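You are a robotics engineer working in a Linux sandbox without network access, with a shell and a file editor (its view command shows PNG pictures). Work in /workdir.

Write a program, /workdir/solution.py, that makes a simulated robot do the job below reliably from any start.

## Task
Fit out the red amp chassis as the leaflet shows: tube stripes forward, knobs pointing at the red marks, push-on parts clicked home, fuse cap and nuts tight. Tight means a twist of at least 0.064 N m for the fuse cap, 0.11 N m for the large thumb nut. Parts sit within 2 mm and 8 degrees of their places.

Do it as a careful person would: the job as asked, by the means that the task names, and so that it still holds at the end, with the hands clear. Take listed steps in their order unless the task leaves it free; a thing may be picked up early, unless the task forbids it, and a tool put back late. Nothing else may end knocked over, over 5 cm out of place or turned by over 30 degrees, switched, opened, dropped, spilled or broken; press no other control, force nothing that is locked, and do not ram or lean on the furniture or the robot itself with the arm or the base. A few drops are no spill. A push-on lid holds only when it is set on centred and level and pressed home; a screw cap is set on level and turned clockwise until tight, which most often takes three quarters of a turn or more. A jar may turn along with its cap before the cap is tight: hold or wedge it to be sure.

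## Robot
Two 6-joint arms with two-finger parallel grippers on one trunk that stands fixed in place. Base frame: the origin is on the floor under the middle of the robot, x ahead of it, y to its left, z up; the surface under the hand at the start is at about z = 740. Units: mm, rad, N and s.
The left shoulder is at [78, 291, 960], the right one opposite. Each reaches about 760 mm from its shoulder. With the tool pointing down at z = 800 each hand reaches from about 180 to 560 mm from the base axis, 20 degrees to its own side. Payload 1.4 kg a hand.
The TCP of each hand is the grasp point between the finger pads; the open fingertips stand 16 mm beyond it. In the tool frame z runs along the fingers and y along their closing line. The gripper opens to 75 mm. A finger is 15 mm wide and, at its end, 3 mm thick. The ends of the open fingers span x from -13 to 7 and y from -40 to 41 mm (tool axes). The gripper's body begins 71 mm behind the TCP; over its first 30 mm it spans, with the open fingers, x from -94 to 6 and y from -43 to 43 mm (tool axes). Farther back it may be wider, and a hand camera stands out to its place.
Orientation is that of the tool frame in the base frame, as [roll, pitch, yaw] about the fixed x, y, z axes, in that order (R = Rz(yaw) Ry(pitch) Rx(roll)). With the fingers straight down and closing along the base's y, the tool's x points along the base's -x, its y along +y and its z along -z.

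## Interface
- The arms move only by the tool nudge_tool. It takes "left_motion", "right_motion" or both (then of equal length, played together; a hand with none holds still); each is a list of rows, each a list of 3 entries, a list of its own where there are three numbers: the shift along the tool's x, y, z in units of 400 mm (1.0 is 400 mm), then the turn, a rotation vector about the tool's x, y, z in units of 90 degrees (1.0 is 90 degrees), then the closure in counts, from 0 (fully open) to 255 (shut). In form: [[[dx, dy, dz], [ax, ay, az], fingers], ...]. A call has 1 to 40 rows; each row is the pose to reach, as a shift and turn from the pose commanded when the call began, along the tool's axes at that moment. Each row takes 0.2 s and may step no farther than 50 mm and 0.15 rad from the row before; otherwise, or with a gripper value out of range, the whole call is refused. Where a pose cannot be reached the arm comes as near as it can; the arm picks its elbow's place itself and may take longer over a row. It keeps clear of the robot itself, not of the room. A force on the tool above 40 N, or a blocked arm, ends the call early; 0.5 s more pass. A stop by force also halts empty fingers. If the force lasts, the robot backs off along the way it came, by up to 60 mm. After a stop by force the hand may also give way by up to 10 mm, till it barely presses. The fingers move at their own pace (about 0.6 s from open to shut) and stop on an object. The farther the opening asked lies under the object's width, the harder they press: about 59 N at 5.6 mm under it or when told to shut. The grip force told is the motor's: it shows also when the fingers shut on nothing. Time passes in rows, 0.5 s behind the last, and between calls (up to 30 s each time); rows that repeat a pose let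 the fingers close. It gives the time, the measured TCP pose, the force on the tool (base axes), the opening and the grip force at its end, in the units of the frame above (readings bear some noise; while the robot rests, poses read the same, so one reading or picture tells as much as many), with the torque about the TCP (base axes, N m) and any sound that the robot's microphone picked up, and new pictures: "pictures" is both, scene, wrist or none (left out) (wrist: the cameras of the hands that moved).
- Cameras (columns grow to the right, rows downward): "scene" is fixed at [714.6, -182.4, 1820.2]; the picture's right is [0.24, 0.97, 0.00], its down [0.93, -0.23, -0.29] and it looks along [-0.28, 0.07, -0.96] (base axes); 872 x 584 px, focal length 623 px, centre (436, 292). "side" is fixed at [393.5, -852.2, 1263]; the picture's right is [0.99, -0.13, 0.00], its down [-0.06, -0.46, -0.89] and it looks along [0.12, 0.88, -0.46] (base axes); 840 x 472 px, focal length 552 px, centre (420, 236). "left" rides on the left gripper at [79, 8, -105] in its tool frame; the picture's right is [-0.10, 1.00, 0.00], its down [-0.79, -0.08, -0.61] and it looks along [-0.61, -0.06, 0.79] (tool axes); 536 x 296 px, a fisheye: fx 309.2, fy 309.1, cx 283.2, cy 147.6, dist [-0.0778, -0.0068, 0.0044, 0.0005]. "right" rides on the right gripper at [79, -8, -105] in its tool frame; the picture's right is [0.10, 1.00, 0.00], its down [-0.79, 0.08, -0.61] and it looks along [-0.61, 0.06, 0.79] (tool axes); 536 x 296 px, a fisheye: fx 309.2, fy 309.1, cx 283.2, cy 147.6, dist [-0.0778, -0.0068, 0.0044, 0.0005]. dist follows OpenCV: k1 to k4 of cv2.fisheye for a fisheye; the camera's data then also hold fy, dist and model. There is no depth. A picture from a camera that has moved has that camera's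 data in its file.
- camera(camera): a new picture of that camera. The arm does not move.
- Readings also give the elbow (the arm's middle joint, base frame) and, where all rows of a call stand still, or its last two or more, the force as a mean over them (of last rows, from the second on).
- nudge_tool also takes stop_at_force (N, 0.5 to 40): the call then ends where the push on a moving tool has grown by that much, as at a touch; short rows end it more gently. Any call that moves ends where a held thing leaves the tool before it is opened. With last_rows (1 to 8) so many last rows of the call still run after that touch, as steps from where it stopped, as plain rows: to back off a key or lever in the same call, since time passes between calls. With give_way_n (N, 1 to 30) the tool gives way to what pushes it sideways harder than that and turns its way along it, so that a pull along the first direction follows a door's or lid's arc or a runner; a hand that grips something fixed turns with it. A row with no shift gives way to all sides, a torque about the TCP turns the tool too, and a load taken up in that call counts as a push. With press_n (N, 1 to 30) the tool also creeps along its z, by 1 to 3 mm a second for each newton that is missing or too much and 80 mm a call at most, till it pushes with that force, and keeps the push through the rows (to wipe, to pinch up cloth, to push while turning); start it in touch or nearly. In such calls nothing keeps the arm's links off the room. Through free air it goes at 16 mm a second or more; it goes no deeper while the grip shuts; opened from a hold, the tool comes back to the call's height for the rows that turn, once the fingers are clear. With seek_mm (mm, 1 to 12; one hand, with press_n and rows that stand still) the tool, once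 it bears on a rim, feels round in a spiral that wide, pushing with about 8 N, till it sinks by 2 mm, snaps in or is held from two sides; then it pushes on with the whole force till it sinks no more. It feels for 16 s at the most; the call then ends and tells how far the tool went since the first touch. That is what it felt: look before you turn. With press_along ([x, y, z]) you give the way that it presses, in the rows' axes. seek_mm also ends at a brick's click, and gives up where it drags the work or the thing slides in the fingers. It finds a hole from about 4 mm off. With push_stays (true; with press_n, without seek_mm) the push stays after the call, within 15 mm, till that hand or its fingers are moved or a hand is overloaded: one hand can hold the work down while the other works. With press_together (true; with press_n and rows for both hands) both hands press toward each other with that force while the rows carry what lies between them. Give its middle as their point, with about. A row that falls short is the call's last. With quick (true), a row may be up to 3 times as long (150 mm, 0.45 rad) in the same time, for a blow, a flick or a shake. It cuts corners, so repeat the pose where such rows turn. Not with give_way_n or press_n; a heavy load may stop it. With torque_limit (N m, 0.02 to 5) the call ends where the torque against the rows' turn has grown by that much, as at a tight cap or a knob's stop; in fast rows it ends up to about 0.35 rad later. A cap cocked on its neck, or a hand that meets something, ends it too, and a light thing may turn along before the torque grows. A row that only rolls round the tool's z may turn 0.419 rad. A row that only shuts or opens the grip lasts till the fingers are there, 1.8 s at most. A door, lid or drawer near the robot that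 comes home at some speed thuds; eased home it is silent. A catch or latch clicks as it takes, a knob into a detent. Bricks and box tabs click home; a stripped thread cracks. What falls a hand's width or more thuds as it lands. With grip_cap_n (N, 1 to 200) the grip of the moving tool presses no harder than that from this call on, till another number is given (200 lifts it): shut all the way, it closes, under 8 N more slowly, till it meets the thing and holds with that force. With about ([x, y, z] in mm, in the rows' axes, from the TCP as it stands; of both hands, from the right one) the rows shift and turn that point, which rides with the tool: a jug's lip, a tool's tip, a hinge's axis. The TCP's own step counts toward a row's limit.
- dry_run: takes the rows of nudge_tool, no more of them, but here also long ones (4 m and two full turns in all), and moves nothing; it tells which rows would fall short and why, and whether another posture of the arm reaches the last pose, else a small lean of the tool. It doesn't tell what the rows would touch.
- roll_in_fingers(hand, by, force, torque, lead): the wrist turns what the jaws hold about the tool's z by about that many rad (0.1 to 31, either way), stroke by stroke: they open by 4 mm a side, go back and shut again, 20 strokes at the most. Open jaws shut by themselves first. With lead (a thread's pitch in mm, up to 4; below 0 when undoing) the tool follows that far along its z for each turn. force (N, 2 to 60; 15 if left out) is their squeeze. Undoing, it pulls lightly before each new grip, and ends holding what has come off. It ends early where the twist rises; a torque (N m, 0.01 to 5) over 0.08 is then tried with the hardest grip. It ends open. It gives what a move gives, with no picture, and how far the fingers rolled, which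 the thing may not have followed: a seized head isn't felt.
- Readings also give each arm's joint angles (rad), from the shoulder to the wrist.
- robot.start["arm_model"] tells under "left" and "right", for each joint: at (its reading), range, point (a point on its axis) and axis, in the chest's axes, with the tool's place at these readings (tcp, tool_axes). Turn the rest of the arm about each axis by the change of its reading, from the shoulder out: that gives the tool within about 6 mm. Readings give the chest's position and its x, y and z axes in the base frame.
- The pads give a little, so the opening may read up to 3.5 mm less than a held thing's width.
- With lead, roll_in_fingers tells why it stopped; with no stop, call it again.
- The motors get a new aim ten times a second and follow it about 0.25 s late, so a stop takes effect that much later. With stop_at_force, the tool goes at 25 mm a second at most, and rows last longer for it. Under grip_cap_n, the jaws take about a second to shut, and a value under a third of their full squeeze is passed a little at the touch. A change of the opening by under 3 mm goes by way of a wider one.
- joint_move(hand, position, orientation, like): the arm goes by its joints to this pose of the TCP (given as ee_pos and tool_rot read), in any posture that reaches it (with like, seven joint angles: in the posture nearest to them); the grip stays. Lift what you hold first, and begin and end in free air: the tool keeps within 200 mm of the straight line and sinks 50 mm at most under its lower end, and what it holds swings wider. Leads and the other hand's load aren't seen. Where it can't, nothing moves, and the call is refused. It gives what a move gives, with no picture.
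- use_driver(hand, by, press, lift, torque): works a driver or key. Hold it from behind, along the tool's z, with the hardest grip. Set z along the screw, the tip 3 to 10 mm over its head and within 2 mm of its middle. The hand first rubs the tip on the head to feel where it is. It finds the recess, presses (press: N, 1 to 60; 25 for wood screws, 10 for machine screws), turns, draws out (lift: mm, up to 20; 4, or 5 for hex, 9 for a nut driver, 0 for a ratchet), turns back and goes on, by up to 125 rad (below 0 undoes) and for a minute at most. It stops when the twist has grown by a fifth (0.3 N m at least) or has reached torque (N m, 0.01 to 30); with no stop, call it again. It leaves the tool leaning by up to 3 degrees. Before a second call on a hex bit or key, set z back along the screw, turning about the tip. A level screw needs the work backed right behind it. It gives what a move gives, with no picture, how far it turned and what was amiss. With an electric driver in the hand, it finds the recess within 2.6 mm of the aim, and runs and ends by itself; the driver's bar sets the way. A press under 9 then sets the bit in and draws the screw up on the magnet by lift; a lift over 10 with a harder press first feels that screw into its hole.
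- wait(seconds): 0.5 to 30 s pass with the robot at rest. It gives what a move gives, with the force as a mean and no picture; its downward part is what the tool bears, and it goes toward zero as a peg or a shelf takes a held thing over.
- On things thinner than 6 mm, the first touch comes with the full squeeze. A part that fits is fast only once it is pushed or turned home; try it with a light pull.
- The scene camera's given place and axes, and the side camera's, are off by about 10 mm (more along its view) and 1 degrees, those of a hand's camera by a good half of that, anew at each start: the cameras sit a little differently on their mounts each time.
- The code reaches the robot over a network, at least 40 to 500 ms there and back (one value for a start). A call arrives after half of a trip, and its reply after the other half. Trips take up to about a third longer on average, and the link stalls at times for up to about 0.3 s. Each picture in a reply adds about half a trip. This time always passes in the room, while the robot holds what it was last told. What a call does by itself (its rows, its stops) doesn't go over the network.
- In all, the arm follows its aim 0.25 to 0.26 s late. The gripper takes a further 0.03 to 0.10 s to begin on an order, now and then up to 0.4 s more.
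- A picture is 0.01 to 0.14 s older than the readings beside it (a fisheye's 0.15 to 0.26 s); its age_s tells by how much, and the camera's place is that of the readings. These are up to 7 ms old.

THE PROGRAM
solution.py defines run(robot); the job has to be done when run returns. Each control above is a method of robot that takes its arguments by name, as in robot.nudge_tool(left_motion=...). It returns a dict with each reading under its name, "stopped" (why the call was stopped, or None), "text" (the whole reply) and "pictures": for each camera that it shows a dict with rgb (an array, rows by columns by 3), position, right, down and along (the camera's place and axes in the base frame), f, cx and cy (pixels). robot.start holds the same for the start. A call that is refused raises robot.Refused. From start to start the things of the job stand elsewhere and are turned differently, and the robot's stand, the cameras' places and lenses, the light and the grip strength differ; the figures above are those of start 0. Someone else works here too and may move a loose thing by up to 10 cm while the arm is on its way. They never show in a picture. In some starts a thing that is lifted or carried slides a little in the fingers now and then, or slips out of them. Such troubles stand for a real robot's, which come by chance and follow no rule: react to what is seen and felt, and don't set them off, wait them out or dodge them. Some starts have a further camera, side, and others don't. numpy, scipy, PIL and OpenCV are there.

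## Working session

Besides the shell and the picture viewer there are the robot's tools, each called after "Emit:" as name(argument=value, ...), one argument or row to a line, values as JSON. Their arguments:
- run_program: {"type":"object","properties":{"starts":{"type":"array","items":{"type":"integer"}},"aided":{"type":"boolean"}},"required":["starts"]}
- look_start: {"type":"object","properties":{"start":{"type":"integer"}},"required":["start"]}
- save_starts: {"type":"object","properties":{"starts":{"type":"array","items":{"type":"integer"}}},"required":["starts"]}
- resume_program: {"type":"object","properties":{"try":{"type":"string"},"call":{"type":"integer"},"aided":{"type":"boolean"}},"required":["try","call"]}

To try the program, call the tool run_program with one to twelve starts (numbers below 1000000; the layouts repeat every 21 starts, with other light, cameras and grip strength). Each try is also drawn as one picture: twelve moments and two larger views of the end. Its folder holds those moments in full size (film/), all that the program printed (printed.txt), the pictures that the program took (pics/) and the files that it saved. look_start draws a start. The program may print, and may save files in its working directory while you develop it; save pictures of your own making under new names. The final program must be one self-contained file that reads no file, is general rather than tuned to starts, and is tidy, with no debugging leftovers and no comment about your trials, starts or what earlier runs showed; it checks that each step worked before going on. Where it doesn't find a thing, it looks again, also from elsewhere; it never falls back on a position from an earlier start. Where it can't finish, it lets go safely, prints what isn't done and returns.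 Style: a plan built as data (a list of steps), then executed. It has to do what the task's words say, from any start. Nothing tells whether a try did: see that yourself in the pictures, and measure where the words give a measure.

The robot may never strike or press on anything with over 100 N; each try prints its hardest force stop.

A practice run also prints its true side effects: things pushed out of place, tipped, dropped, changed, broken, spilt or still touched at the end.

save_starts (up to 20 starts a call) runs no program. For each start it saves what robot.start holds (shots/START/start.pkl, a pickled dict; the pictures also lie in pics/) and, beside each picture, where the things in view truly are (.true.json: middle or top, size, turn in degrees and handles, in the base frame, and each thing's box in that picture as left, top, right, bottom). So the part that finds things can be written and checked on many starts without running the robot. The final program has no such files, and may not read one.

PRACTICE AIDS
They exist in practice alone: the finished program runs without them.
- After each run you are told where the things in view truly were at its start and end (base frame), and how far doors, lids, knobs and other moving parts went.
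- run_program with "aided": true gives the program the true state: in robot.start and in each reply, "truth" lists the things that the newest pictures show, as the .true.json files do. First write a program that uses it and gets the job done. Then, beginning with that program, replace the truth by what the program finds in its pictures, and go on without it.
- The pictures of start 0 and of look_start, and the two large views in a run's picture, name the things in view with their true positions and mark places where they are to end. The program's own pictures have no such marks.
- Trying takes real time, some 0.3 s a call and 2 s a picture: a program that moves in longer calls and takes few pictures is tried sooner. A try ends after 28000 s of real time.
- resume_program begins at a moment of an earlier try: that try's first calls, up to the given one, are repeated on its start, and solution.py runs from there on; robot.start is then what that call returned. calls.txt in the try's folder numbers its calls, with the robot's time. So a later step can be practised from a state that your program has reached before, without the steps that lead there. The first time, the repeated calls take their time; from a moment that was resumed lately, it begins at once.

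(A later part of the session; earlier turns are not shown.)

```bash
cd /workdir && cat src/p8_looking.py; cat dev/xb.py dev/x12.py dev/s1.py
```

```text
# ---------------------------------------------------------------- looking

# Views for the left arm, mirrored for the right: the place looked at, its distance, the hand's yaw and pitch.
CHASSIS_VIEWS = [((-50, 90, DECK), 320, 0, 10), ((-50, 60, DECK), 290, -70, 15), ((-50, 60, DECK), 270, -30, 30),
                 ((-40, 200, DECK), 300, 40, 10)]
VIEWS = grid((140, 170, 205, 245, 285, 330), np.arange(-150, 151, 15), np.arange(-30, 51, 10), (.12, .28))
PARK = np.array([1.3, -.1, 1.8, 1.3, 0, 0])
DRIFT = spread((0, 0, .02), (.06, .06, 0))
OVER_ALL_PARTS = BOARD + RECTIFIER.height + 15


def sight(cameras, points):
    """How well each hand camera's pose shows each point, beside the open fingers."""
    x, y, z = np.moveaxis(np.float32(carry(inverse(cameras), points)), -1, 0)
    across, down = np.abs(x) / np.maximum(z, 1), y / np.maximum(z, 1)
    behind_fingers = (across < .6) & (down > np.where(across > .15, -.14, .2))
    return ((across < 1) & (np.abs(down) < .44) & ~behind_fingers) * np.minimum(270 ** 2 / (x * x + y * y + z * z), 1)


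class Lookout:
    """Moves the cameras and keeps the world up to date."""

    def __init__(self, robot, kinds):
        self.robot, self.world, self.kinds = robot, World(), kinds
        self.arms = [Arm(robot, hand, self.world) for hand in SIDE]
        self.planner = Planner(self.world, self.arms)
        self.rng = np.random.default_rng(0)
        self.busy = None

    def go(self, arm, target, opening=None):
        """Take an arm to a pose or to joint angles by a clear way, after parking the other one. The fingers narrow first, or widen last."""
        if self.busy not in (None, arm):
            self.park()
        self.busy, arm.local = arm, np.eye(4)
        q = arm.solve(target) if target.ndim == 2 else target
        if arm.leeway(q) < -.01:
            raise Blocked("out of reach")
        if opening and opening < arm.opening - 1:
            arm.open_to(opening)
        path = self.planner.route(arm, q)
        arm.bias = np.zeros(6)
        arm.follow(path, 30 if arm.part else 40)
        if opening and opening > arm.opening + 1.5:
            arm.open_to(opening)

    def park(self):
        if self.busy:
            self.go(self.busy, PARK * (self.busy.side, 1, 1, 1, 1, 1))
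            self.busy = None

    def overview(self, first=False):
        """A picture of the scene camera, fitted to the board and the chassis."""
        world, picture = self.world, Picture(self.robot.camera(camera="scene")["pictures"]["scene"])
        if first:
            world.chassis.pose = shift(490)
            slide_roughly([picture], world.chassis, 220, 8, 8)
            board = Body(world.board.shape, world.chassis.pose, None)
            slide_roughly([picture], board, 120, 6, 5)
            self.scene_pose = inverse(board.pose) @ picture.told
            world.chassis.pose = inverse(board.pose) @ world.chassis.pose
        picture.assume(self.scene_pose, spread(1.5, 15))
        counts = adjust(picture, [world.chassis, world.board], (8, 6, 4, 3, 2, 2), world.hidden)
        if first and any(good < .3 * count for count, good in counts):
            raise Trouble("the chassis and its board are not clear in the picture")
        self.scene_pose = picture.pose
        return picture

    def begin(self):
        """Park both arms, find the bench and the easel, learn each arm's errors, and find the parts."""
        world = self.world
        for arm in self.arms:
            arm.synchronise()
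            arm.follow(np.linspace(arm.aim, PARK * (arm.side, 1, 1, 1, 1, 1), 30))
        pictures = [self.overview(first=True)]
        world.chassis.cov = world.chassis.cov + spread((0, 0, .4), (2, 2, 0))
        yaw = turn(Z, heading(pictures[0].pose @ inverse(pictures[0].told)))
        world.base = world.trunk.pose = shift(*(pictures[0].pose - yaw @ pictures[0].told)[:2, 3]) @ yaw
        for arm in self.arms:
            pictures += self.calibrate(arm)
            if arm is self.arms[0]:
                world.easel.pose = shift(230)
                slide_roughly([pictures[0], pictures[1], pictures[-1]], world.easel, 170, 26, 7)
                world.others = [world.easel]
            self.explore(arm, bench_tiles(), pictures)
        self.sort_out(pictures, bench_tiles())

    def calibrate(self, arm):
        """Pictures of the chassis from several sides, from which the arm learns its errors."""
        pictures = []
        for count, (place, distance, yaw, pitch) in enumerate(2 * CHASSIS_VIEWS):
            if count >= len(CHASSIS_VIEWS) and len(arm.sightings) >= 3:
                break
            poses = self.viewpoints(arm, np.multiply(place, (1, arm.side, 1)))
            misfit = np.abs((VIEWS - (distance, yaw * arm.side + 20 * (count > 3), pitch, .12)) / (40, 25, 15, .1)).sum(1)
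            self.go_to_best(arm, poses, np.where(self.usable(arm, poses, 25 if len(arm.sightings) > 2 else 60), -misfit, -NEVER))
            if arm.mount_found or arm.find_mount():
                pictures.append(self.look(arm))
        if len(arm.sightings) < 3:
            raise Lost(f"the {arm.hand} camera does not make out the chassis")
        return pictures

    def viewpoints(self, arm, place):
        """For each of VIEWS, the tool pose from which the camera sees a place, just clear of the fingers."""
        distance, yaw, pitch, lower = VIEWS.T
        spots = carry(arm.mount, distance[:, None] * unit(np.c_[0 * lower, -lower, 1 + 0 * lower]))
        return pointing(np.transpose(place), yaw * DEG, pitch * DEG) @ shift(*-spots.T)

    def usable(self, arm, poses, room=18):
        """Which poses are within reach and have room for the open hand."""
        usable = arm.leeway(arm.solve(arm.local @ poses)) > .04
        usable[usable] = self.world.solids().clearance(poses[usable], hand_balls(OPEN, OPEN), room + 1) > room
        return usable

    def go_to_best(self, arm, poses, merit):
        """Go to the best of some poses to which there is a way, and open the hand."""
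        merit = merit - np.abs(arm.solve(poses) - arm.aim).max(1) / 4
        for best in np.argsort(-merit)[:6]:
            try:
                if merit[best] > -NEVER / 2:
                    return self.go(arm, poses[best], OPEN)
            except Blocked:
                continue
        raise Blocked("no place to look from")

    def explore(self, arm, tiles, pictures, most=9):
        """Add pictures till they show the open squares of the bench on this arm's side from several sides."""
        cells = tiles + np.outer(floor_under(tiles) + 10, (0, 0, 1))
        solids = self.world.solids([self.world.floor, *(part for part in self.world.parts if not part.fitted)])
        cells = cells[(solids.distance(cells) > 0) & (cells[:, Y] * arm.side > -TILE)]
        if not len(cells):
            return
        poses = self.viewpoints(arm, self.rng.choice(cells, len(VIEWS)))
        fingers = carry(poses, hand_balls(OPEN, OPEN)[::6, :3])
        poses = self.rng.permutation(poses[self.usable(arm, poses, 25) & (fingers[..., Z].min(1) > OVER_ALL_PARTS)])[:300]

        def shown(cameras):
            quality = sight(cameras, cells)
            for row, camera in zip(quality, cameras):
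                row[row > 0] *= ~solids.block(cells[row > 0], camera[:3, 3])
            return quality, unit(np.float32(cameras[:, None, :3, 3] - cells))

        offers, directions = shown(poses @ arm.mount)
        fresh = [picture for picture in pictures if picture.fisheye]
        for count in range(most):
            for picture in fresh:
                [quality], [direction] = shown(picture.pose[None])
                offers *= 1 - quality * (.6 + .35 * np.exp(10 * ((directions * direction).sum(-1) - 1)))
            gains = offers.sum(1)
            if count and gains.max(initial=0) < min(4, .12 * len(cells)) or not len(gains):
                return
            self.go_to_best(arm, poses, gains * 4 / gains.max())
            fresh = [self.look(arm)]
            pictures += fresh

    def missing(self):
        kinds = [*self.kinds, DISH]
        for part in self.world.parts:
            kinds.remove(part.shape)
        return kinds

    def sort_out(self, pictures, tiles, leaning=False):
        """Find anew the loose parts on some squares of the bench, and any that are missing."""
        world = self.world
        former = [part for part in world.parts if not part.fitted and length(tiles[:, :2] - part.middle[:2]).min() < TILE * .7]
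        world.parts = [part for part in world.parts if part not in former]
        found = find_parts([Scan(picture, world, world.parts) for picture in pictures], self.missing(), tiles, former, leaning)
        self.take_in(found, former)

    def take_in(self, found, former):
        for part in found:
            for other in former:
                if other.shape is part.shape:
                    part.succeed(other)
        self.world.parts += found

    def search(self, centre=None):
        """Look over the bench again, all of it or round a place."""
        tiles, pictures = bench_tiles(centre, 125), []
        if self.busy:
            self.rise(self.busy, OVER_ALL_PARTS - self.busy.pose()[Z, 3])
        for arm in sorted(self.arms, key=lambda arm: arm is not self.busy):
            self.explore(arm, tiles, pictures)
        self.park()
        self.sort_out([*pictures, self.overview()], tiles, True)

    def rise(self, arm, height):
        """Take the hand straight up, as far as it can."""
        path = arm.line(arm.pose(), shift(z=max(height, 0)) @ arm.pose())
        reached = np.cumprod(arm.leeway(path) > min(0, arm.leeway(path[0])) - .005).sum()
        if height > 0 and reached > 1:
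            arm.follow(path[:reached], 12)

    def look(self, arm):
        """A picture from the hand's camera, whose pose is fitted to the board and the chassis."""
        world, picture = self.world, arm.picture()
        chassis, learning = world.chassis, len(arm.sightings) < 3
        if arm.part:
            arm.part.pose = picture.pose @ inverse(arm.mount) @ arm.held
        known = chassis.pose, chassis.cov + DRIFT

        def register(search):
            chassis.pose, chassis.cov = known
            picture.assume(picture.guess, picture.guess_cov)
            if search == "chassis":
                chassis.cov = spread((1e-3, 1e-3, 2), (5, 5, 1e-2))
                slide_roughly([picture], chassis, 110, 20, 3)
            elif search:
                aim_roughly(picture, [chassis, world.board], *search)
            counts = adjust(picture, [chassis, world.board], (8, 6, 4, 3, 2, 2)[not search:], world.hidden)
            count, good = np.sum(counts, 0)
            return good - .35 * count, counts, (picture.pose, picture.cov, chassis.pose, chassis.cov)

        tries = [register((9, 6) if learning else None)]
        (count, good), (others, more) = tries[0][1]
        if good + more < .5 * (count + others) and not learning:
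            tries.append(register((1.5, 1.5)))
            if count > 80 and max(counts[0][1] for _, counts, _ in tries) < .35 * count:
                tries.append(register("chassis"))
                tries = tries[:2 + (tries[2][1][0][1] > max(.55 * tries[2][1][0][0], 60))]
        merit, _, result = max(tries, key=lambda entry: entry[0])
        if merit > (30 if learning else 2):
            picture.pose, picture.cov, chassis.pose, chassis.cov = result
            arm.learn(picture)
        else:
            picture.assume(picture.guess, picture.guess_cov)
            chassis.pose, chassis.cov = known
        arm.anchor(picture)
        return picture

    def look_closely(self, arm, part, earlier):
        """A near picture of a part, from another side than the earlier ones and, if possible, facing its marks."""
        poses = self.viewpoints(arm, part.middle)
        eyes = (poses @ arm.mount)[:, :3, 3]
        views = unit(eyes - part.middle)
        merit = -VIEWS[:, 0] / 70 - np.maximum(part.shape.extent / 2 / VIEWS[:, 0] + VIEWS[:, 3] - .46, 0) * 15
        merit += self.rng.normal(size=len(merit)) / 10 - ((np.arcsin(views[:, Z]) / DEG - 47) / 22) ** 2
        if earlier:
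            cosines = views @ unit(np.array([picture.pose[:3, 3] for picture in earlier]) - part.middle).T
            merit += 3 * np.minimum(np.arccos(np.minimum(cosines.max(1), 1)), 1.05)
        if len(part.odds) > 1 and part.within(7) < .9:
            merit += 4 * mark_places(part, eyes)[1] @ part.chances
        best = np.flatnonzero(self.usable(arm, poses))
        best = best[np.argsort(-merit[best])][:150]
        solids, hull = self.world.solids([part]), carry(part.pose, part.shape.hull[::len(part.shape.hull) // 30 + 1])
        hull[:, Z] = np.maximum(hull[:, Z], floor_under(hull) + 2)
        self.go_to_best(arm, poses[best], merit[best] - [6 * solids.block(hull, eye).mean() for eye in eyes[best]])
        return self.look(arm)

    def inspect(self, part, pictures=(), strictness=1):
        """Measure a loose part from near by. Gives it as it was found, or nothing if it is not there."""
        world, kind, pictures, centre = self.world, part.shape, list(pictures), part.middle
        arm = min(self.arms, key=lambda arm: length(arm.root()[:3, 3] - centre) - 60 * (arm is self.busy))
        near = [other for other in world.parts if length(other.middle - centre) < 45 and not other.fitted and other.shape is not DISH]
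        for count in (2, 3):
            while len(pictures) < count:
                pictures.append(self.look_closely(arm, part, pictures))
            rest = [other for other in world.parts if other not in near]
            found = find_parts([Scan(picture, world, rest, centre) for picture in pictures], [other.shape for other in near],
                               bench_tiles(centre, 32), near, count > 2)
            same = min((other for other in found if other.shape is kind), key=lambda other: length(other.middle - centre), default=None)
            if same and same.score > 1.6 * kind.least and length(same.middle - centre) < 15:
                break
        world.parts = rest
        self.take_in([other for other in found if other.score > other.shape.least * strictness], near)
        if same not in world.parts:
            return None
        same.pose = levelled(kind, same.pose)
        refine(same, pictures, world, resting_spread(same, 3, 2, .8))
        for _ in range(2):
            if not same.known:
                pictures.append(self.look_closely(arm, same, pictures))
                refine(same, pictures[-1:], world, same.cov)
        return same

    def find(self, kind, favourite=None, pictures=()):
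        """A loose part of this kind, freshly measured: the favourite, or else the one that is easiest to take."""
        place = favourite and favourite.middle
        for attempt in range(6):
            parts = [part for part in self.world.parts if part.shape is kind and not part.fitted]
            if parts and (attempt or favourite in (None, *parts)):
                part = favourite if favourite in parts else min(parts, key=self.planner.effort)
                place, part = part.middle, self.inspect(part, pictures if part is favourite else (), .9 ** attempt)
                if part:
                    return part
            self.search(None if attempt in (2, 4) else place)
        raise Lost(f"cannot find a {kind.name}")
# ---- logging harness (practice only)
import os, pickle, time, sys, traceback, fcntl
np.set_printoptions(suppress=True, precision=1, linewidth=200)
NAMES={'small pre':PREAMP,'black power':POWER,'brown rect':RECTIFIER,'tube shield':SHIELD,'pointer':KNOB,'ceramic':FUSE,'green pilot':JEWEL,'fuse cap':CAP,'large thumb':NUT,'tube guard':GUARD}
def kind_of(name): return next((v for k,v in NAMES.items() if name.startswith(k)),None)
def startno(): return int(re.search(r'start(\d+)',os.getcwd()).group(1))
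def tpose(t,c):
    k=kind_of(t['name']); return shift(*(np.array(t['centre'])-c))@turn(Z,(t['yaw']+90)*DEG)@turn(Y,t['tilt']*DEG*(t['tilt']>4))@shift(z=-k.height/2)
ROBOT=None; CAP_S=3600
class Overtime(BaseException): pass
def stack():
    f=sys._getframe(2); names=[]
    while f:
        n=f.f_code.co_name
        if n in('run','_run'): break
        if n not in('wrapper','call','<lambda>','<listcomp>','<genexpr>','send','take','picture'): names.append(n)
        f=f.f_back
    return names[::-1]
def note(*a):
    R=ROBOT; R.trace.write('%4d %4.0fs '%(R.n,R.last['time_s'])+' '.join(('%.2f'%x if isinstance(x,(float,np.floating)) else str(x)) for x in a)+'\n'); R.trace.flush()
class Logged:
    """robot wrapper that keeps every picture with the readings and the truth"""
    def __init__(s,robot):
        global ROBOT; ROBOT=s
        s.r=robot; s.start=robot.start; s.Refused=robot.Refused; s.last=robot.start; s.truth=robot.start.get('truth') or []; s.n=0; s.entry=None; s.count=0
        g=[t for t in s.truth if t['name']=='tube guard']; s.c=np.r_[g[0]['centre'][:2],0]+(167,0,0) if g else np.zeros(3)
        s.trace=open('trace.txt','w'); s.file=open('log.pkl','wb'); s.calls=open('moves.txt','w')
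    def __getattr__(s,name):
        def call(**k):
            if s.last['time_s']>CAP_S: raise Overtime()
            r=getattr(s.r,name)(**k); s.n+=1
            if name=='camera':
                s.flush(); s.truth=r.get('truth') or []; s.count+=1
                s.entry=dict(i=s.count-1,cam=k['camera'],tag='/'.join(stack()),pic=dict(r['pictures'][k['camera']]),n=s.n,c=s.c,read={a:b for a,b in s.last.items() if a not in('pictures','text','truth','arm_model')},truth=s.truth)
            elif name!='dry_run':
                s.last=r; h='left' if 'left_motion' in k or k.get('hand')=='left' else 'right'; heard=re.findall(r'heard:[^\n]*',r['text'])
                s.calls.write('%d %.0f %s %s rows%d pos%s F%s T%s open%.1f grip%.0f %s %s\n'%(s.n,r['time_s'],h[0],'/'.join(stack()[-3:]),len(k.get(h+'_motion',[])),r[h+'_ee_pos'],r[h+'_ft_force'],r[h+'_wrist_torque'],r[h+'_opening'],r[h+'_finger_force'],heard or '',r['stopped'] or '')); s.calls.flush()
                if heard or r['stopped']: note('   !!','/'.join(stack()[-3:]),heard,r['stopped'] or '')
            return r
        return call
    def flush(s):
        if s.entry: pickle.dump(s.entry,s.file); s.file.flush(); s.entry=None
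def told(pose,kind):
    m=carry(pose,[kind.middle])[0]; return '%s%s t%.0f y%.0f'%(kind.name,m,np.arccos(np.clip(pose[Z,Z],-1,1))/DEG,heading(pose,X if abs(pose[Z,Z])>.9 else Z)/DEG)
def versus(part):
    R=ROBOT; T=[t for t in R.truth if kind_of(t['name']) is part.shape]; s=told(part.pose,part.shape)+(' p%.2f/%.2f'%(part.within(22),part.within(5)) if len(part.odds)>1 else '')
    if not T: return s
    t=min(T,key=lambda t:length(np.array(t['centre'])-R.c-part.middle))
    return s+' | true-est %s t%.0f y%.0f'%(np.array(t['centre'])-R.c-part.middle,t['tilt'],wrapped((t['yaw']+90)*DEG)/DEG)
def after(owner,name):
    def deco(f):
        old=getattr(owner,name) if owner else globals()[name]
        def wrapper(*a,**k):
            r=old(*a,**k)
            try: f(r,*a,**k)
            except Exception: note('LOGGER',traceback.format_exc())
            return r
        setattr(owner,name,wrapper) if owner else globals().__setitem__(name,wrapper)
    return deco
@after(Lookout,'look')
def _(p,s,arm):
    w=s.world; p.i=ROBOT.entry['i']; ROBOT.entry.update(M=p.pose,cov=p.cov,guess=p.guess,covered=np.packbits(p.covered),mount=arm.mount,held=arm.held,holding=arm.part and w.parts.index(arm.part),chassis=w.chassis.pose,easel=w.easel.pose,base=w.base,errors=arm.errors,
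        parts=[(b.shape.name,b.pose,bool(b.fitted)) for b in w.parts]); d=untwist(inverse(p.guess)@p.pose); shifted=(arm.pose()-getattr(arm,'was',arm.pose()))[:3,3]
    note('  pic',p.i,arm.hand,'/'.join(ROBOT.entry['tag'].split('/')[-3:-1]),'moved %.1fdeg %.1fmm'%(length(d[:3])/DEG,length(d[3:])),'hand',shifted,'chassis',w.chassis.pose[:2,3],'%.1f'%(heading(w.chassis.pose)/DEG))
_picture=Arm.picture
def picture(arm): arm.was=arm.pose(); return _picture(arm)
Arm.picture=picture
@after(Lookout,'overview')
def _(p,s,*a,**k): ROBOT.entry.update(M=p.pose,cov=p.cov,chassis=s.world.chassis.pose); note('  pic',ROBOT.entry['i'],'overview')
@after(Lookout,'sort_out')
def _(r,s,*a): note('sorted; missing',[k.name for k in s.missing()],'; '.join('%s %.0f'%(told(p.pose,p.shape),p.score) for p in s.world.parts if not p.fitted))
@after(Lookout,'inspect')
def _(r,s,part,*a): note('inspected',told(part.pose,part.shape),'->',r and versus(r)+' score %.0f'%r.score)
@after(None,'best_near')
def _(r,scans,kind,pose,cov): d=untwist(inverse(pose)@r[0]); note('    near',stack()[-2],kind.name,'score %.1f'%r[1],d[:3]/DEG,d[3:])
@after(None,'refine')
def _(r,part,*a): note('    refined',stack()[-2],versus(part))
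def shown(m,arm): 
    return '%s cost %.1f final %s width %.0f'%(m.arm.hand,m.cost,m.final,m.width)+(' tool pitch %.0f'%(np.arccos(-(m.target@m.grasp)[Z,Z])/DEG)+' to '+str(m.target[:3,3])+' t%.0f'%(np.arccos(np.clip(m.target[Z,Z],-1,1))/DEG) if m.target is not None else ' FETCH')
@after(Planner,'plan_pick')
def _(m,s,part,goal): note('plan pick',shown(m,None),'grasp at',m.grasp[:3,3],'pick pitch %.0f'%(np.arccos(-(part.pose@m.grasp)[Z,Z])/DEG))
@after(Planner,'plan_carry')
def _(m,s,*a): note('plan carry',shown(m,None))
@after(Fitter,'hover')
def _(r,s,arm,*a): note('   held',versus(arm.part),'open %.1f'%arm.opening)
@after(Arm,'shut')
def _(r,arm,f): stack()[-1]=='screw' or note('   shut %.0f N open %.1f'%(f,arm.opening))
@after(Arm,'settle')
def _(r,arm,pose=None,*a,**k): pose=arm.pose_at(arm.aim) if pose is None else pose; d=untwist(inverse(arm.pose())@pose); note('   settled',stack()[-1],'%.1fdeg'%(length(d[:3])/DEG),(pose-arm.pose())[:3,3])
@after(Fitter,'height')
def _(r,s,arm,step): note('   height',stack()[-1],float(r),'xy',(arm.pose()@arm.held-s.seat(step))[:2,3],'aim',(arm.pose_at(arm.aim)@arm.held-s.seat(step))[:3,3])
@after(Arm,'slide')
def _(r,arm,*a,**k): note('   slid',stack()[-1],(arm.pose_at(arm.aim)-arm.pose())[:3,3])
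@after(Arm,'press')
def _(r,arm,rows,point,force):
    d=untwist(inverse(arm.pose())@arm.pose_at(arm.aim)); R=arm.reading
    note('   press',force,'origin',(arm.pose()@arm.held)[:3,3] if arm.part and len(rows)<3 else '','z %.1f'%arm.pose()[Z,3],'lag %.1f'%((arm.pose()[:3,:3]@d[:3])[Z]/DEG),'T %.3f'%R[arm.hand+'_wrist_torque'][Z],'open %.1f grip %.0f'%(arm.opening,R[arm.hand+'_finger_force']),'rows',len(rows))
def locked(f):
    def wrapper(*a,**k):
        with open('/tmp/heavy%d.lock'%(startno()%2),'w') as lock:
            fcntl.flock(lock,fcntl.LOCK_EX); return f(*a,**k)
    return wrapper
Lookout.sort_out=locked(Lookout.sort_out)
_print=print
def print(*a): note('##',*a); _print(*a) if not str(a[0]).startswith('fitted') else None
def report(t0):
    import resource; ROBOT.flush(); _print('cpu %.0f s, %d pictures, %d calls, %.0f s, %d MB'%(time.process_time()-t0,ROBOT.count,ROBOT.n,ROBOT.last['time_s'],resource.getrusage(0).ru_maxrss/1000))
_run=run
def run(robot):
    t0=time.process_time()
    try: _run(Logged(robot))
    except Overtime: _print('OVERTIME')
    finally: report(t0)
# subsets of the plan, going on after failures
def run(robot):
    t0=time.process_time(); R=Logged(robot); F=Fitter(R,PLAN); F.plan=[PLAN[k] for k in SUBSETS.get(startno(),range(len(PLAN)))]; failed=[]
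    try:
        F.begin()
        for _ in range(2*len(F.plan)):
          for step in F.undone()[:1]:
            note('==== step',PLAN.index(step),step.name)
            try: F.fit(step); note('fitted')
            except Exception as e:
                print('FAILED',step.name,repr(e)); note(traceback.format_exc()); F.plan.remove(step); failed.append(step)
                try: F.finish()
                except Exception: note(traceback.format_exc())
        F.finish(); F.overview()
    except (Exception,Overtime) as e: print('ENDED',repr(e)); note(traceback.format_exc())
    finally: _print('not done',[PLAN.index(s) for s in failed+F.undone()]); report(t0)
SUBSETS={}
SUBSETS={147:[13,14],148:[13,15],151:[10,11,12],152:[10,11,12],155:[4,5,6],156:[0,1,2,3],157:[0,1,2,3],159:[0,1,2,3],160:[7,8,9],161:[4,5,9]}
```

```bash
cd /workdir && cat tools/tr.sh; for s in 254; do grep -n "====\|##\|!!" runs/020_start$s/trace.txt | cut -c1-170 | head -90; done
```

```text
# tr.sh RUN START from to [pattern to keep] : lines of a trace between two call numbers
awk -v a=$3 -v b=$4 '$1+0>=a && $1+0<=b' /workdir/runs/$1_start$2/trace.txt | grep -E "${5:-##|====|plan pick|inspected|height|play|press|!!|refined (hover|fit .*none)|fitted}" | sed -E 's/ +/ /g; s/\[ /[/g; s/ \]/]/g; s/ chassis \[.*$//; s/ (tube|pilot)//g; s/moved //; s/^ ([0-9]+) [0-9]+s/\1/; s/inspected .* -> /insp /; s/true-est //; s/ grasp at \[[^]]*\]//; s/width [0-9]+ //; s/heard: //; s/lag -?0\.[0-9] //' | cut -c1-${6:-150}
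29:  63  145s ==== step 0 first preamp tube
78: 116  301s    !! click/push_home/press ['heard: snap'] 
86: 124  314s ==== step 1 second preamp tube
111: 152  378s    !! insert/probe/dip ['heard: snap'] 
123: 163  403s ==== step 2 first shield
148: 189  466s    !! click/push_home/press ['heard: snap'] 
152: 193  470s ==== step 3 second shield
177: 219  528s    !! click/slide/follow ['heard: snap'] 
181: 223  533s ==== step 4 rectifier
256: 308  723s    !! click/push_home/press ['heard: snap'] 
264: 316  733s ==== step 5 first power tube
314: 380  887s    !! click/slide/follow ['heard: snap'] 
322: 388  900s ==== step 6 second power tube
392: 466 1068s    !! click/slide/follow ['heard: snap'] 
405: 478 1094s ## second power tube: it does not sit as the leaflet shows
413: 487 1116s    !! fit/pick/shut ['heard: pop'] 
416: 491 1121s ## second power tube: it did not come up in the fingers
437: 516 1166s    !! click/push_home/press ['heard: snap'] 
448: 526 1183s ==== step 7 first knob
471: 554 1253s    !! click/push_home/press ['heard: snap'] 
479: 562 1264s ==== step 8 second knob
505: 590 1322s    !! click/push_home/press ['heard: snap'] 
513: 598 1332s ==== step 9 third knob
546: 650 1510s ## third knob: it is no longer where it was
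556: 661 1537s ## third knob: it is no longer where it was
566: 672 1567s ## third knob: it is no longer where it was
581: 688 1606s ## third knob: it did not come up in the fingers
591: 699 1633s ## third knob: it is no longer where it was
624: 753 1809s ## third knob: it is no longer where it was
630: 760 1826s ## third knob: no way to take the knob
636: 766 1844s ## third knob: no way to take the knob
651: 782 1884s ## third knob: it did not come up in the fingers
661: 794 1915s ## third knob: it is no longer where it was
687: 832 2035s ## third knob: it has slipped out of the fingers
726: 882 2141s    !! click/push_home/press ['heard: snap'] 
734: 890 2152s ==== step 10 fuse
760: 918 2214s ==== step 11 pilot jewel
785: 953 2298s    !! click_from_above/push_home/press ['heard: snap'] 
789: 957 2302s ==== step 12 fuse cap
816:1020 2483s    !! fit/screw [] stopped in row 4 (right hand): the torque grew by the amount asked; the commanded pose is now the measured one
817:1024 2489s    !! fit/screw [] stopped in row 4 (right hand): the torque grew by the amount asked; the commanded pose is now the measured one
820:1027 2492s ==== step 13 guard
826:1034 2506s ## guard: no way to take the guard
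855:1081 2643s ## guard: no way to take the guard
861:1087 2656s ## guard: no way to take the guard
944:1235 3039s ## guard: no way to take the guard
961:1260 3111s ## guard: no way to take the guard
967:1266 3124s ## guard: no way to take the guard
972:1270 3133s ## guard: no way to take the guard
1035:1378 3425s ## guard: no way to take the guard
1067:1427 3564s ## guard: it is no longer where it was
1075:1441 3603s ## ENDED Overtime()
```

```bash
cd /workdir && cat src/p3_shapes.py | sed -n 1,284p
```

```text
# ---------------------------------------------------------------- shapes

TABLE, BOARD, DECK = 740., 749., 806.
TABLE_EDGE = -258
TUBE_ROW, PANEL_ROW = -10.2, -68.3
NOVAL_TOP, OCTAL_TOP = 817.7, 820.9
NOVALS, OCTALS, SHAFTS, POSTS = (138., 90.), (8., -46., -103.), (110., 50., -10.), (50., -152.)
LAMP, FUSE_HOLDER = -75., -135.
BIG_RINGS, SMALL_RINGS = [(50, -235), (50, -310), (-25, -310)], [(30, 300), (30, 235)]
FUSE_STAND, JEWEL_RING, NUT_PINS = (-25, -235), (-100, -300), [(-160, -200), (-160, -260)]


def box(x0, x1, y0, y1, z0, z1):
    """A solid: its middle, its half sizes along x and y, a radius added to those, its half height."""
    return [(x0 + x1) / 2, (y0 + y1) / 2, (z0 + z1) / 2, abs(x1 - x0) / 2, abs(y1 - y0) / 2, 0, (z1 - z0) / 2]


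def post(x, y, radius, z0, z1):
    return [x, y, (z0 + z1) / 2, 0, 0, radius, (z1 - z0) / 2]


@dataclass(eq=False)
class Fixture:
    """A shape whose edges are the same from every side."""
    samples: np.ndarray
    solids: list

    def outline(self, eye):
        return self.samples


def chassis_shape():
    parts = [straight((x, -160, DECK), (x, 160, DECK), (way, 0, 0), "cream", "red") for x, way in ((-94.3, 1), (-41.6, -1))]
    parts += [straight((-90, side * 165.2, DECK), (-46, side * 165.2, DECK), (0, -side, 0), "cream", "red", 4) for side in (1, -1)]
    parts += [circle((TUBE_ROW, y, OCTAL_TOP), 16.8, "white", "shade") for y in OCTALS[:2]]
    parts += [circle((TUBE_ROW, y, NOVAL_TOP), 11.85, "white", "shade") for y in NOVALS]
    for y in OCTALS:
        parts.append(np.delete(circle((TUBE_ROW, y, OCTAL_TOP), 3.6, "black", "white", 8), 4, 0))
        parts += [edges((TUBE_ROW, y, OCTAL_TOP) + 8.73 * spokes(8, np.pi / 8), np.eye(3)[k], np.eye(3)[1 - k], "ink", "white", 1.2)
                  for k in (0, 1)]
    for y in OCTALS + NOVALS:
        parts.append(straight((-29.4, y, DECK), (-35.4, y, DECK), (0, 1, 0), "white", "red", 2, 1.6))
        parts.append(edges((-37.7 if y in OCTALS else -34.8, y, DECK), (0, 1, 0), (1, 0, 0), "white", "red"))
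    for y in SHAFTS:
        out = turn(Z, np.r_[-5:0, 1:6] * 26.8 * DEG)[:, :3, X]
        parts.append(edges((PANEL_ROW, y, DECK) + 20 * out, out, np.cross([0, 0, 1], out), "ink", "cream", .4))
        parts += [straight((-42.9, y + side * 3.6, DECK), (-47.3, y + side * 1.1, DECK), (0, -side, 0), "mark", "cream", 2.5)
                  for side in (1, -1)]
    solids = [box(-95, 95, -170, 170, BOARD, DECK), box(36, 90, -147, -53, DECK, 872), box(40, 86, -38, 32, DECK, 858),
              post(66, 100, 18, DECK, 855), post(PANEL_ROW, LAMP, 8.5, DECK, 814.5),
              post(PANEL_ROW, FUSE_HOLDER, 9, DECK, 817), post(PANEL_ROW, FUSE_HOLDER, 6, DECK, 824)]
    solids += [post(TUBE_ROW, y, 17, DECK, OCTAL_TOP) for y in OCTALS] + [post(TUBE_ROW, y, 12, DECK, NOVAL_TOP) for y in NOVALS]
    solids += [post(PANEL_ROW, y, 3, DECK, 820) for y in SHAFTS]
    solids += [post(TUBE_ROW, y, radius, DECK, top) for y in POSTS for radius, top in ((5, 920), (2.5, 933))]
    return Fixture(np.vstack(parts), solids)


def board_shape():
    parts = [straight((x, -355, BOARD), (x, 355, BOARD), (way, 0, 0), "mat", "wood", 15) for x, way in ((-210, 1), (110, -1))]
    parts += [straight((-205, side * 360, BOARD), (105, side * 360, BOARD), (0, -side, 0), "mat", "wood", 12) for side in (1, -1)]
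    solids = [box(15, 290, -700, -470, TABLE, 850), box(15, 290, 490, 720, TABLE, 850),
              post(*FUSE_STAND, 8.5, BOARD, 761), post(*JEWEL_RING, 9, BOARD, 758)]
    solids += [post(*place, 2.5, BOARD, 754) for place in NUT_PINS]
    solids += [box(-197, -137, side * 51, side * 60, BOARD, 761) for side in (1, -1)]
    for places, outer, inner, top in ((BIG_RINGS, 18.9, 10, 765.9), (SMALL_RINGS, 13.8, 6.7, 759.6)):
        for place in places:
            parts += [circle((*place, top), inner, "hole", "ring", 12), circle((*place, top), outer, "ring", "bark", 12)]
            solids.append(post(*place, outer, BOARD, top))
    return Fixture(np.vstack(parts), solids)


def easel_shape():
    """The leaflet on its stand, with the origin under the middle of its lower edge."""
    lean = shift(z=TABLE + 2) @ turn(Y, 29.5 * DEG)
    parts = []
    for corners, inside, outside, step in (([(208, 298), (208, 0), (-208, 0), (-208, 298)], "paper", "wood", 30),
                                           ([(-184, 36), (-184, 83), (-62, 83), (-62, 36)], "red", "paper", 12),
                                           ([(62, 70), (88, 38), (-22, 17), (-42, 58)], "red", "paper", 12),
                                           ([(184, 236), (192, 218), (112, 197), (102, 222)], "red", "paper", 12)):
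        corners = carry(lean, [(0, y, up) for y, up in corners])
        parts += [straight(start, end, np.cross(unit(end - start), lean[:3, X]), inside, outside, step)
                  for start, end in zip(corners, corners[1:])]
    solids = [box(up * np.tan(29.5 * DEG) - 4, 190, -214, 214, TABLE + up, TABLE + up + 22) for up in range(0, 260, 22)]
    return Fixture(np.vstack(parts), solids)


# Mean and deviation of brightness against the floor, of redness and of yellowness, all as logarithms.
MATERIALS = dict(black=((-1.15, .08, .1), (.33, .07, .1)), glass=((-.15, .06, .145), (.22, .04, .055)),
                 silver=((0, .13, .18), (.28, .06, .1)), brown=((-.6, .47, .45), (.25, .1, .12)),
                 green=((-.28, -.65, .65), (.25, .3, .18)), brass=((-.1, .25, .82), (.5, .08, .22)),
                 white=((.25, .08, .13), (.3, .05, .08)), moss=((-.5, -.24, .29), (.25, .08, .08)))
TELLING = dict(green=3.5, line=4)
EDGE = -1


def patches(points, normal, area, material):
    """Features that are pieces of a surface: place, normal, area, material."""
    points = np.atleast_2d(points)
    return np.column_stack([points, np.broadcast_to(normal, points.shape), np.full(len(points), area * TELLING.get(material, 1)),
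                            np.full(len(points), [*MATERIALS, "line"].index(material))])


def creases(corners, step):
    """Features along a line through corners: place, tangent, length, EDGE."""
    pieces = []
    for start, end in zip(corners, corners[1:]):
        samples = straight(start, end, 0, step=step)
        pieces += [(*row[:6], length(np.subtract(end, start)) / len(samples), EDGE) for row in samples]
    return np.array(pieces)


@dataclass
class Grip:
    """A way to hold a part; angles are in degrees."""
    band: tuple                   # between which heights
    width: float
    spins: tuple = None           # at which turns about the part's axis, if not at all
    slants: tuple = (0, 130)      # between which angles to the part's axis


@dataclass(eq=False)
class Kind:
    """A kind of part: a turned profile and perhaps a straight-sided block."""
    name: str
    profile: list             # from the bottom: z, radius, material from there on
    rims: list                # z and radius of the circles that show as edges
    grips: list
    tilts: tuple              # the tilts at which it comes to rest; the second is the one to lay it down at
    depths: tuple             # how far beyond the TCP it may be held
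    asides: tuple = (0,)      # how far from its axis it may be held
    block: tuple = None       # corners (anticlockwise), bottom, top, material
    lines: tuple = ()         # marks on the block's top: start, end, width, colour
    holes: tuple = ()         # in the block's top: y, radius
    stripe: tuple = None      # between which heights it runs, and at which radius
    rolls: dict = field(default_factory=dict)    # at which spins it rests at a tilt, if that matters
    holders: tuple = ([(9e3, 0)], 0, 0)    # their places, within which distance they hold it, how high over the board
    toppled: float = .95      # how much evidence for any pose but the upright one counts
    squeeze: float = 45
    least: float = 8          # the score under which a find is not believed
    hole: float = 0           # the radius of the hole that tells its closed end from its open one

    def __post_init__(self):
        self.levels, self.radii = np.array([entry[:2] for entry in self.profile], float).T
        self.height, self.radius = self.levels[-1], self.radii.max()
        self.middle = np.array([0, 0, self.height / 2])
        self.keyed = bool(self.stripe or self.block)
        self.variants = turn(Z, np.arange(0, 360, 3 if self.stripe else 360) * DEG)
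        if self.hole:
            self.variants = about(shift(*self.middle), turn(Y, (0, np.pi)))
        self.bore = np.interp(np.arange(-1, self.height + 1, .5) + .25, self.levels, self.radii, 0, 0).astype(np.float32)
        step = max(self.height / 24, 2)
        self.solids, wall, fixed = [], [], []
        for (z0, r0, material), (z1, r1, _) in zip(self.profile, self.profile[1:]):
            span = np.hypot(z1 - z0, r1 - r0)
            if z1 > z0 and r0 + r1:
                self.solids.append(post(0, 0, max(r0, r1), z0, z1))
                count = int(span / step) + 1
                wall += [(z0 + t * (z1 - z0), r0 + t * (r1 - r0), (z1 - z0) / span, (r0 - r1) / span, span / count)
                         for t in (np.arange(count) + .5) / count if material != "pins"]
            if material in MATERIALS:
                count = int(span / step / 2) + 1
                for k, t in enumerate((np.arange(count) + .5) / count):
                    z, r = z0 + t * (z1 - z0), r0 + t * (r1 - r0)
                    out = spokes(int(np.pi * r / step) + 1, k)
                    fixed.append(patches(r * out + (0, 0, z), (out * (z1 - z0) + (0, 0, r0 - r1)) / span,
                                         2 * np.pi * r * span / count / len(out), material))
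        for z, r in self.rims:
            rim = circle((0, 0, z), r, count=max(int(2 * np.pi * r / step), 10))
            fixed.append(np.c_[rim[:, :6], np.tile((2 * np.pi * r / len(rim), EDGE), (len(rim), 1))])
        self.wall = np.array(wall, np.float32).reshape(-1, 5)
        self.shoulders = np.zeros((0, 14), np.float32)
        for (z0, r0, _), (z, r, _), (z1, r1, _) in zip(self.profile, self.profile[1:], self.profile[2:]):
            if z0 < z < z1 and r0 > r > r1:
                rim = circle((0, 0, z), r, count=max(int(2 * np.pi * r / step), 10))
                normals = [-rim[:, INWARD] * rise + (0, 0, fall) for rise, fall in ((z - z0, r0 - r), (z1 - z, r - r1))]
                rim = np.column_stack([rim[:, :6], np.tile((2 * np.pi * r / len(rim), EDGE), (len(rim), 1)), *normals])
                self.shoulders = np.vstack([self.shoulders, rim]).astype(np.float32)
        rings = {*zip(self.levels, self.radii), *map(tuple, self.wall[::2, :2])}
        self.hull = np.vstack([r * spokes(12 if r else 1) + (0, 0, z) for z, r in rings])
        self.marks = np.zeros((0, 13))
        self.fixed = np.vstack(fixed + (self.add_block() if self.block else [])).astype(np.float32)
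        self.extent = np.ptp(self.hull, axis=0).max()
        self.materials = np.intersect1d(self.fixed[:, 7], range(len(MATERIALS))).astype(int)

    def add_block(self):
        corners, bottom, top, material = self.block
        ring = np.array(corners + corners[:1], float)
        step = max(np.ptp(ring, axis=0).max() / 40, 2.5)
        self.faces = unit(np.diff(ring, axis=0)[:, ::-1] * (1, -1))
        self.faces = np.c_[self.faces, (self.faces * ring[1:]).sum(1)].astype(np.float32)
        self.solids.append(box(ring[:, X].min(), ring[:, X].max(), ring[:, Y].min(), ring[:, Y].max(), bottom, top))
        rings = [np.c_[ring, np.full(len(ring), z)] for z in (bottom, top)]
        self.hull = np.vstack([self.hull, *rings])
        features = [creases(line, step) for line in [*rings, *zip(rings[0][1:], rings[1][1:])]]
        for face, start, end in zip(self.faces, ring, ring[1:]):
            middles = straight((*start, (bottom + top) / 2), (*end, (bottom + top) / 2), 0, step=2 * step)[:, POINT]
            area = length(end - start) * (top - bottom) / len(middles)
            features += [patches(middles, (*face[:2], 0), area, material)] if material else []
        marks = [circle((0, y, top), radius, "black", "white", 8) for y, radius in self.holes]
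        if self.holes:
            face = grid(np.linspace(-20, 20, 5), np.linspace(-110, 110, 23), [top])
            face = face[(np.abs(face[:, X]) > 17) | ((np.abs(face[:, Y]) > 85) & (face[:, X] != 0))]
            features += [patches(face[k::2], (0, 0, 1), 70, shine) for k, shine in enumerate(("white", "silver"))]
        for start, end, width, colour in self.lines:
            start, end = np.array((*start, top)), np.array((*end, top))
            marks.append(straight(start, end, np.cross((0, 0, 1), unit(end - start)), colour,
                                  "black" if colour == "white" else "white", 1.5 * step, width))
            features += [] if self.holes else [patches(straight(start, end, 0, step=2)[:, POINT], (0, 0, 1), 8, "line")]
        self.marks = np.vstack([self.marks, *marks])
        return features

    def contains(self, x, y, z):
        """Which points lie clearly inside."""
        inside = np.hypot(x, y) < self.bore[np.clip(2 * z + 2, 0, len(self.bore) - 1).astype(int)] - .6
        if self.block:
            within = (z > self.block[1] + .3) & (z < self.block[2] - .3)
            for face in self.faces:
                within &= x * face[0] + y * face[1] < face[2] - .4
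            inside |= within
        return inside

    def features(self, eyes):
        """What each eye sees of it: places, directions, sizes across the line of sight, materials."""
        eyes = eyes.astype(np.float32)[:, None]
        z, r, out, up, span = np.tile(self.wall, (2, 1)).T
        grazing = (r - up * (eyes[..., Z] - z) / out) / (length(eyes[..., :2]) + 1e-3)
        sides = np.repeat(np.float32([1, -1]), len(self.wall))
        angle = np.arctan2(eyes[..., Y], eyes[..., X]) + sides * np.arccos(np.clip(grazing, -1, 1))
        cos, sin = np.cos(angle), np.sin(angle)
        contour = np.stack(np.broadcast_arrays(r * cos, r * sin, z, -up * cos, -up * sin, out, span * (np.abs(grazing) < 1),
                                               np.float32(EDGE)), -1)
        shoulders, views = np.tile(self.shoulders[:, :8], (len(eyes), 1, 1)), eyes - self.shoulders[:, POINT]
        shoulders[..., 6] *= (views * self.shoulders[:, 8:11]).sum(-1) * (views * self.shoulders[:, 11:]).sum(-1) < 0
        features = np.concatenate([contour, shoulders, np.broadcast_to(self.fixed, (len(eyes),) + self.fixed.shape)], 1)
        points, directions, materials = features[..., :3], features[..., 3:6], features[0, :, 7].astype(int)
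        views = unit(eyes - points)
        facing = np.einsum("...k,...k", views, directions)
        sizes = features[..., 6] * np.where(materials == EDGE, np.sqrt(np.maximum(1 - facing ** 2, 0)), np.maximum(facing - .15, 0))
        for distance in (2.5, 7, 14, 25):
            sizes *= ~self.contains(*np.moveaxis(points + distance * views, -1, 0))
        return points, directions, sizes, materials

    def outline(self, eye):
        points, directions, sizes, materials = self.features(eye[None])
        chosen = (materials == EDGE) & (sizes[0] > .7)
        points, tangents = points[0, chosen], directions[0, chosen]
        samples = edges(points, tangents, unit(np.cross(tangents, eye - points)))
        return np.vstack([samples, self.marks]) if eye[Z] > self.height + 10 else samples


OCTAL_PINS = [(0, 0, "pins"), (0, 9.5, "pins")]
PREAMP = Kind("preamp tube", [(0, 0, "pins"), (0, 6, "pins"), (7, 6, "glass"), (7, 9.5, "glass"), (9, 10.5, "glass"),
                              (44, 10.5, None), (49, 8.5, None), (53, 3, "pins"), (56, 0, None)],
              [(7.5, 10), (43, 10.5)], [Grip((12, 44), 21)], (0, 90, 72), (2, 9), stripe=(14, 40, 10.6), holders=(SMALL_RINGS, 7, 3.2), least=6)
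POWER = Kind("power tube", OCTAL_PINS + [(14.5, 9.5, "black"), (14.5, 16, "black"), (35, 16, None), (35, 14.3, "glass"), (72, 14.3, None),
                                         (79, 12, None), (84, 6, None), (85, 0, None)],
             [(14.5, 16), (35, 15.5), (71, 14.3)], [Grip((37, 72), 28.6)], (0, 92, 74, 102), (-4, 5), stripe=(16, 33, 16.2), holders=(BIG_RINGS, 8, 2.4), least=13)
RECTIFIER = Kind("rectifier", OCTAL_PINS + [(14.5, 9.5, "brown"), (14.5, 16, "brown"), (35.5, 16, None), (35.5, 14.3, "glass"), (50, 17.3, "glass"),
                                            (61, 19.3, "glass"), (68, 19.5, "glass"), (77, 17.5, "glass"), (88, 12.8, None),
                                            (97, 12.8, None), (103, 8, None), (105, 0, None)],
                 [(14.5, 16), (35.5, 15.5)], [Grip((56, 74), 38.5)], (0, 87, 77, 100), (-8, 3), stripe=(16, 34, 16.2), holders=(BIG_RINGS, 8, 2.4), least=15)
SHIELD = Kind("shield", [(0, 0, None), (0, 13.5, "silver"), (66, 13.5, None), (66, 0, None)],
              [(0, 13.3), (66, 13.2), (66, 6)], [Grip((24, 66), 27)], (0, 90), (-2, 7), least=9, hole=6)
KNOB = Kind("knob", [(0, 0, "black"), (0, 10.5, "black"), (9, 10.5, "black"), (10.5, 7, None), (10.5, 0, None), (20, 0, None)],
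            [(0, 10.5)], [Grip((3, 10), 21, (345, 0, 15, 165, 180, 195), (0, 50)), Grip((11, 20), 30, (75, 90, 105, 255, 270, 285), (0, 50)),
                          Grip((0, 14), 30, None, (60, 180))], (0, 110, 29, 180), (7, 10, 13),
            block=([(-13, -5.5), (2, -5.5), (17, -1.3), (17, 1.3), (2, 5.5), (-13, 5.5)], 11, 20, "black"),
            lines=[((0, 0), (16, 0), 1.8, "white")], rolls={110: (-71, 71), 90: (-52, 52, -125, 125), 74: (180,), 29: (0,)}, toppled=.85)
FUSE = Kind("fuse", [(0, 0, None), (0, 3.1, None), (6.5, 3.1, "white"), (25.5, 3.1, None), (32, 3.1, None), (32, 0, None)],
            [(0, 3.1), (32, 3.1)], [Grip((20, 32), 6.2)], (0, 90), (8, 11, 14), holders=([FUSE_STAND], 6, 0), least=2)
JEWEL = Kind("jewel", [(0, 0, None), (0, 3.5, None), (7, 3.5, None), (7, 8.5, None), (14, 8.5, None), (14, 7, "green"),
                       (17.5, 4.8, "green"), (19, 0, None)],
             [(0, 3.5), (7, 8.5), (14, 8.5), (14, 7)], [Grip((7, 14), 17, None, (0, 180)), Grip((10, 14), 17, None, (0, 180))], (0, 90, 49, 137, 180), (8, 11, 13), holders=([JEWEL_RING], 6, 0), toppled=.85, least=5)
CAP = Kind("fuse cap", [(0, 0, "black"), (0, 9.3, "black"), (23, 9.3, None), (23, 0, None)],
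           [(0, 9.3), (23, 9.2)], [Grip((6, 23), 18.6)], (0, 90), (4, 9), toppled=.7)
NUT = Kind("thumb nut", [(0, 0, "brass"), (0, 5.5, "brass"), (4, 5.5, "brass"), (4, 10, "brass"), (11, 10, "brass"),
                         (11, 3, None), (11, 0, None)],
           [(4, 10), (11, 9.8), (11, 2.5)], [Grip((4, 11), 20, None, (0, 180))], (0, 90, 35, 180), (10, 11, 12), holders=(NUT_PINS, 6, 0), toppled=.65)
GUARD = Kind("guard", [(0, 0, None), (11, 0, None)], [], [Grip((0, 11), 48, (90, 270))], (0,), (8, 11), (-85, -40, 0, 40, 85),
             block=([(-24, -114), (24, -114), (24, 114), (-24, 114)], 0, 11, None), holes=[(-101, 3), (101, 3)],
             lines=[((-15, y), (15, y), 3.6, "black") for y in range(-77, 78, 11)], holders=([(-167, 0)], 45, 12), squeeze=60, least=18)
BALL = [(35 - 25.5 * np.cos(angle), 25.5 * np.sin(angle), "moss") for angle in np.arange(60, 181, 20) * DEG]
DISH = Kind("dish", [(0, 0, None), (22, 0, None)] + BALL, [], [], (0,), (),
            block=([(-32, -32), (32, -32), (32, 32), (-32, 32)], 0, 23, None))
```

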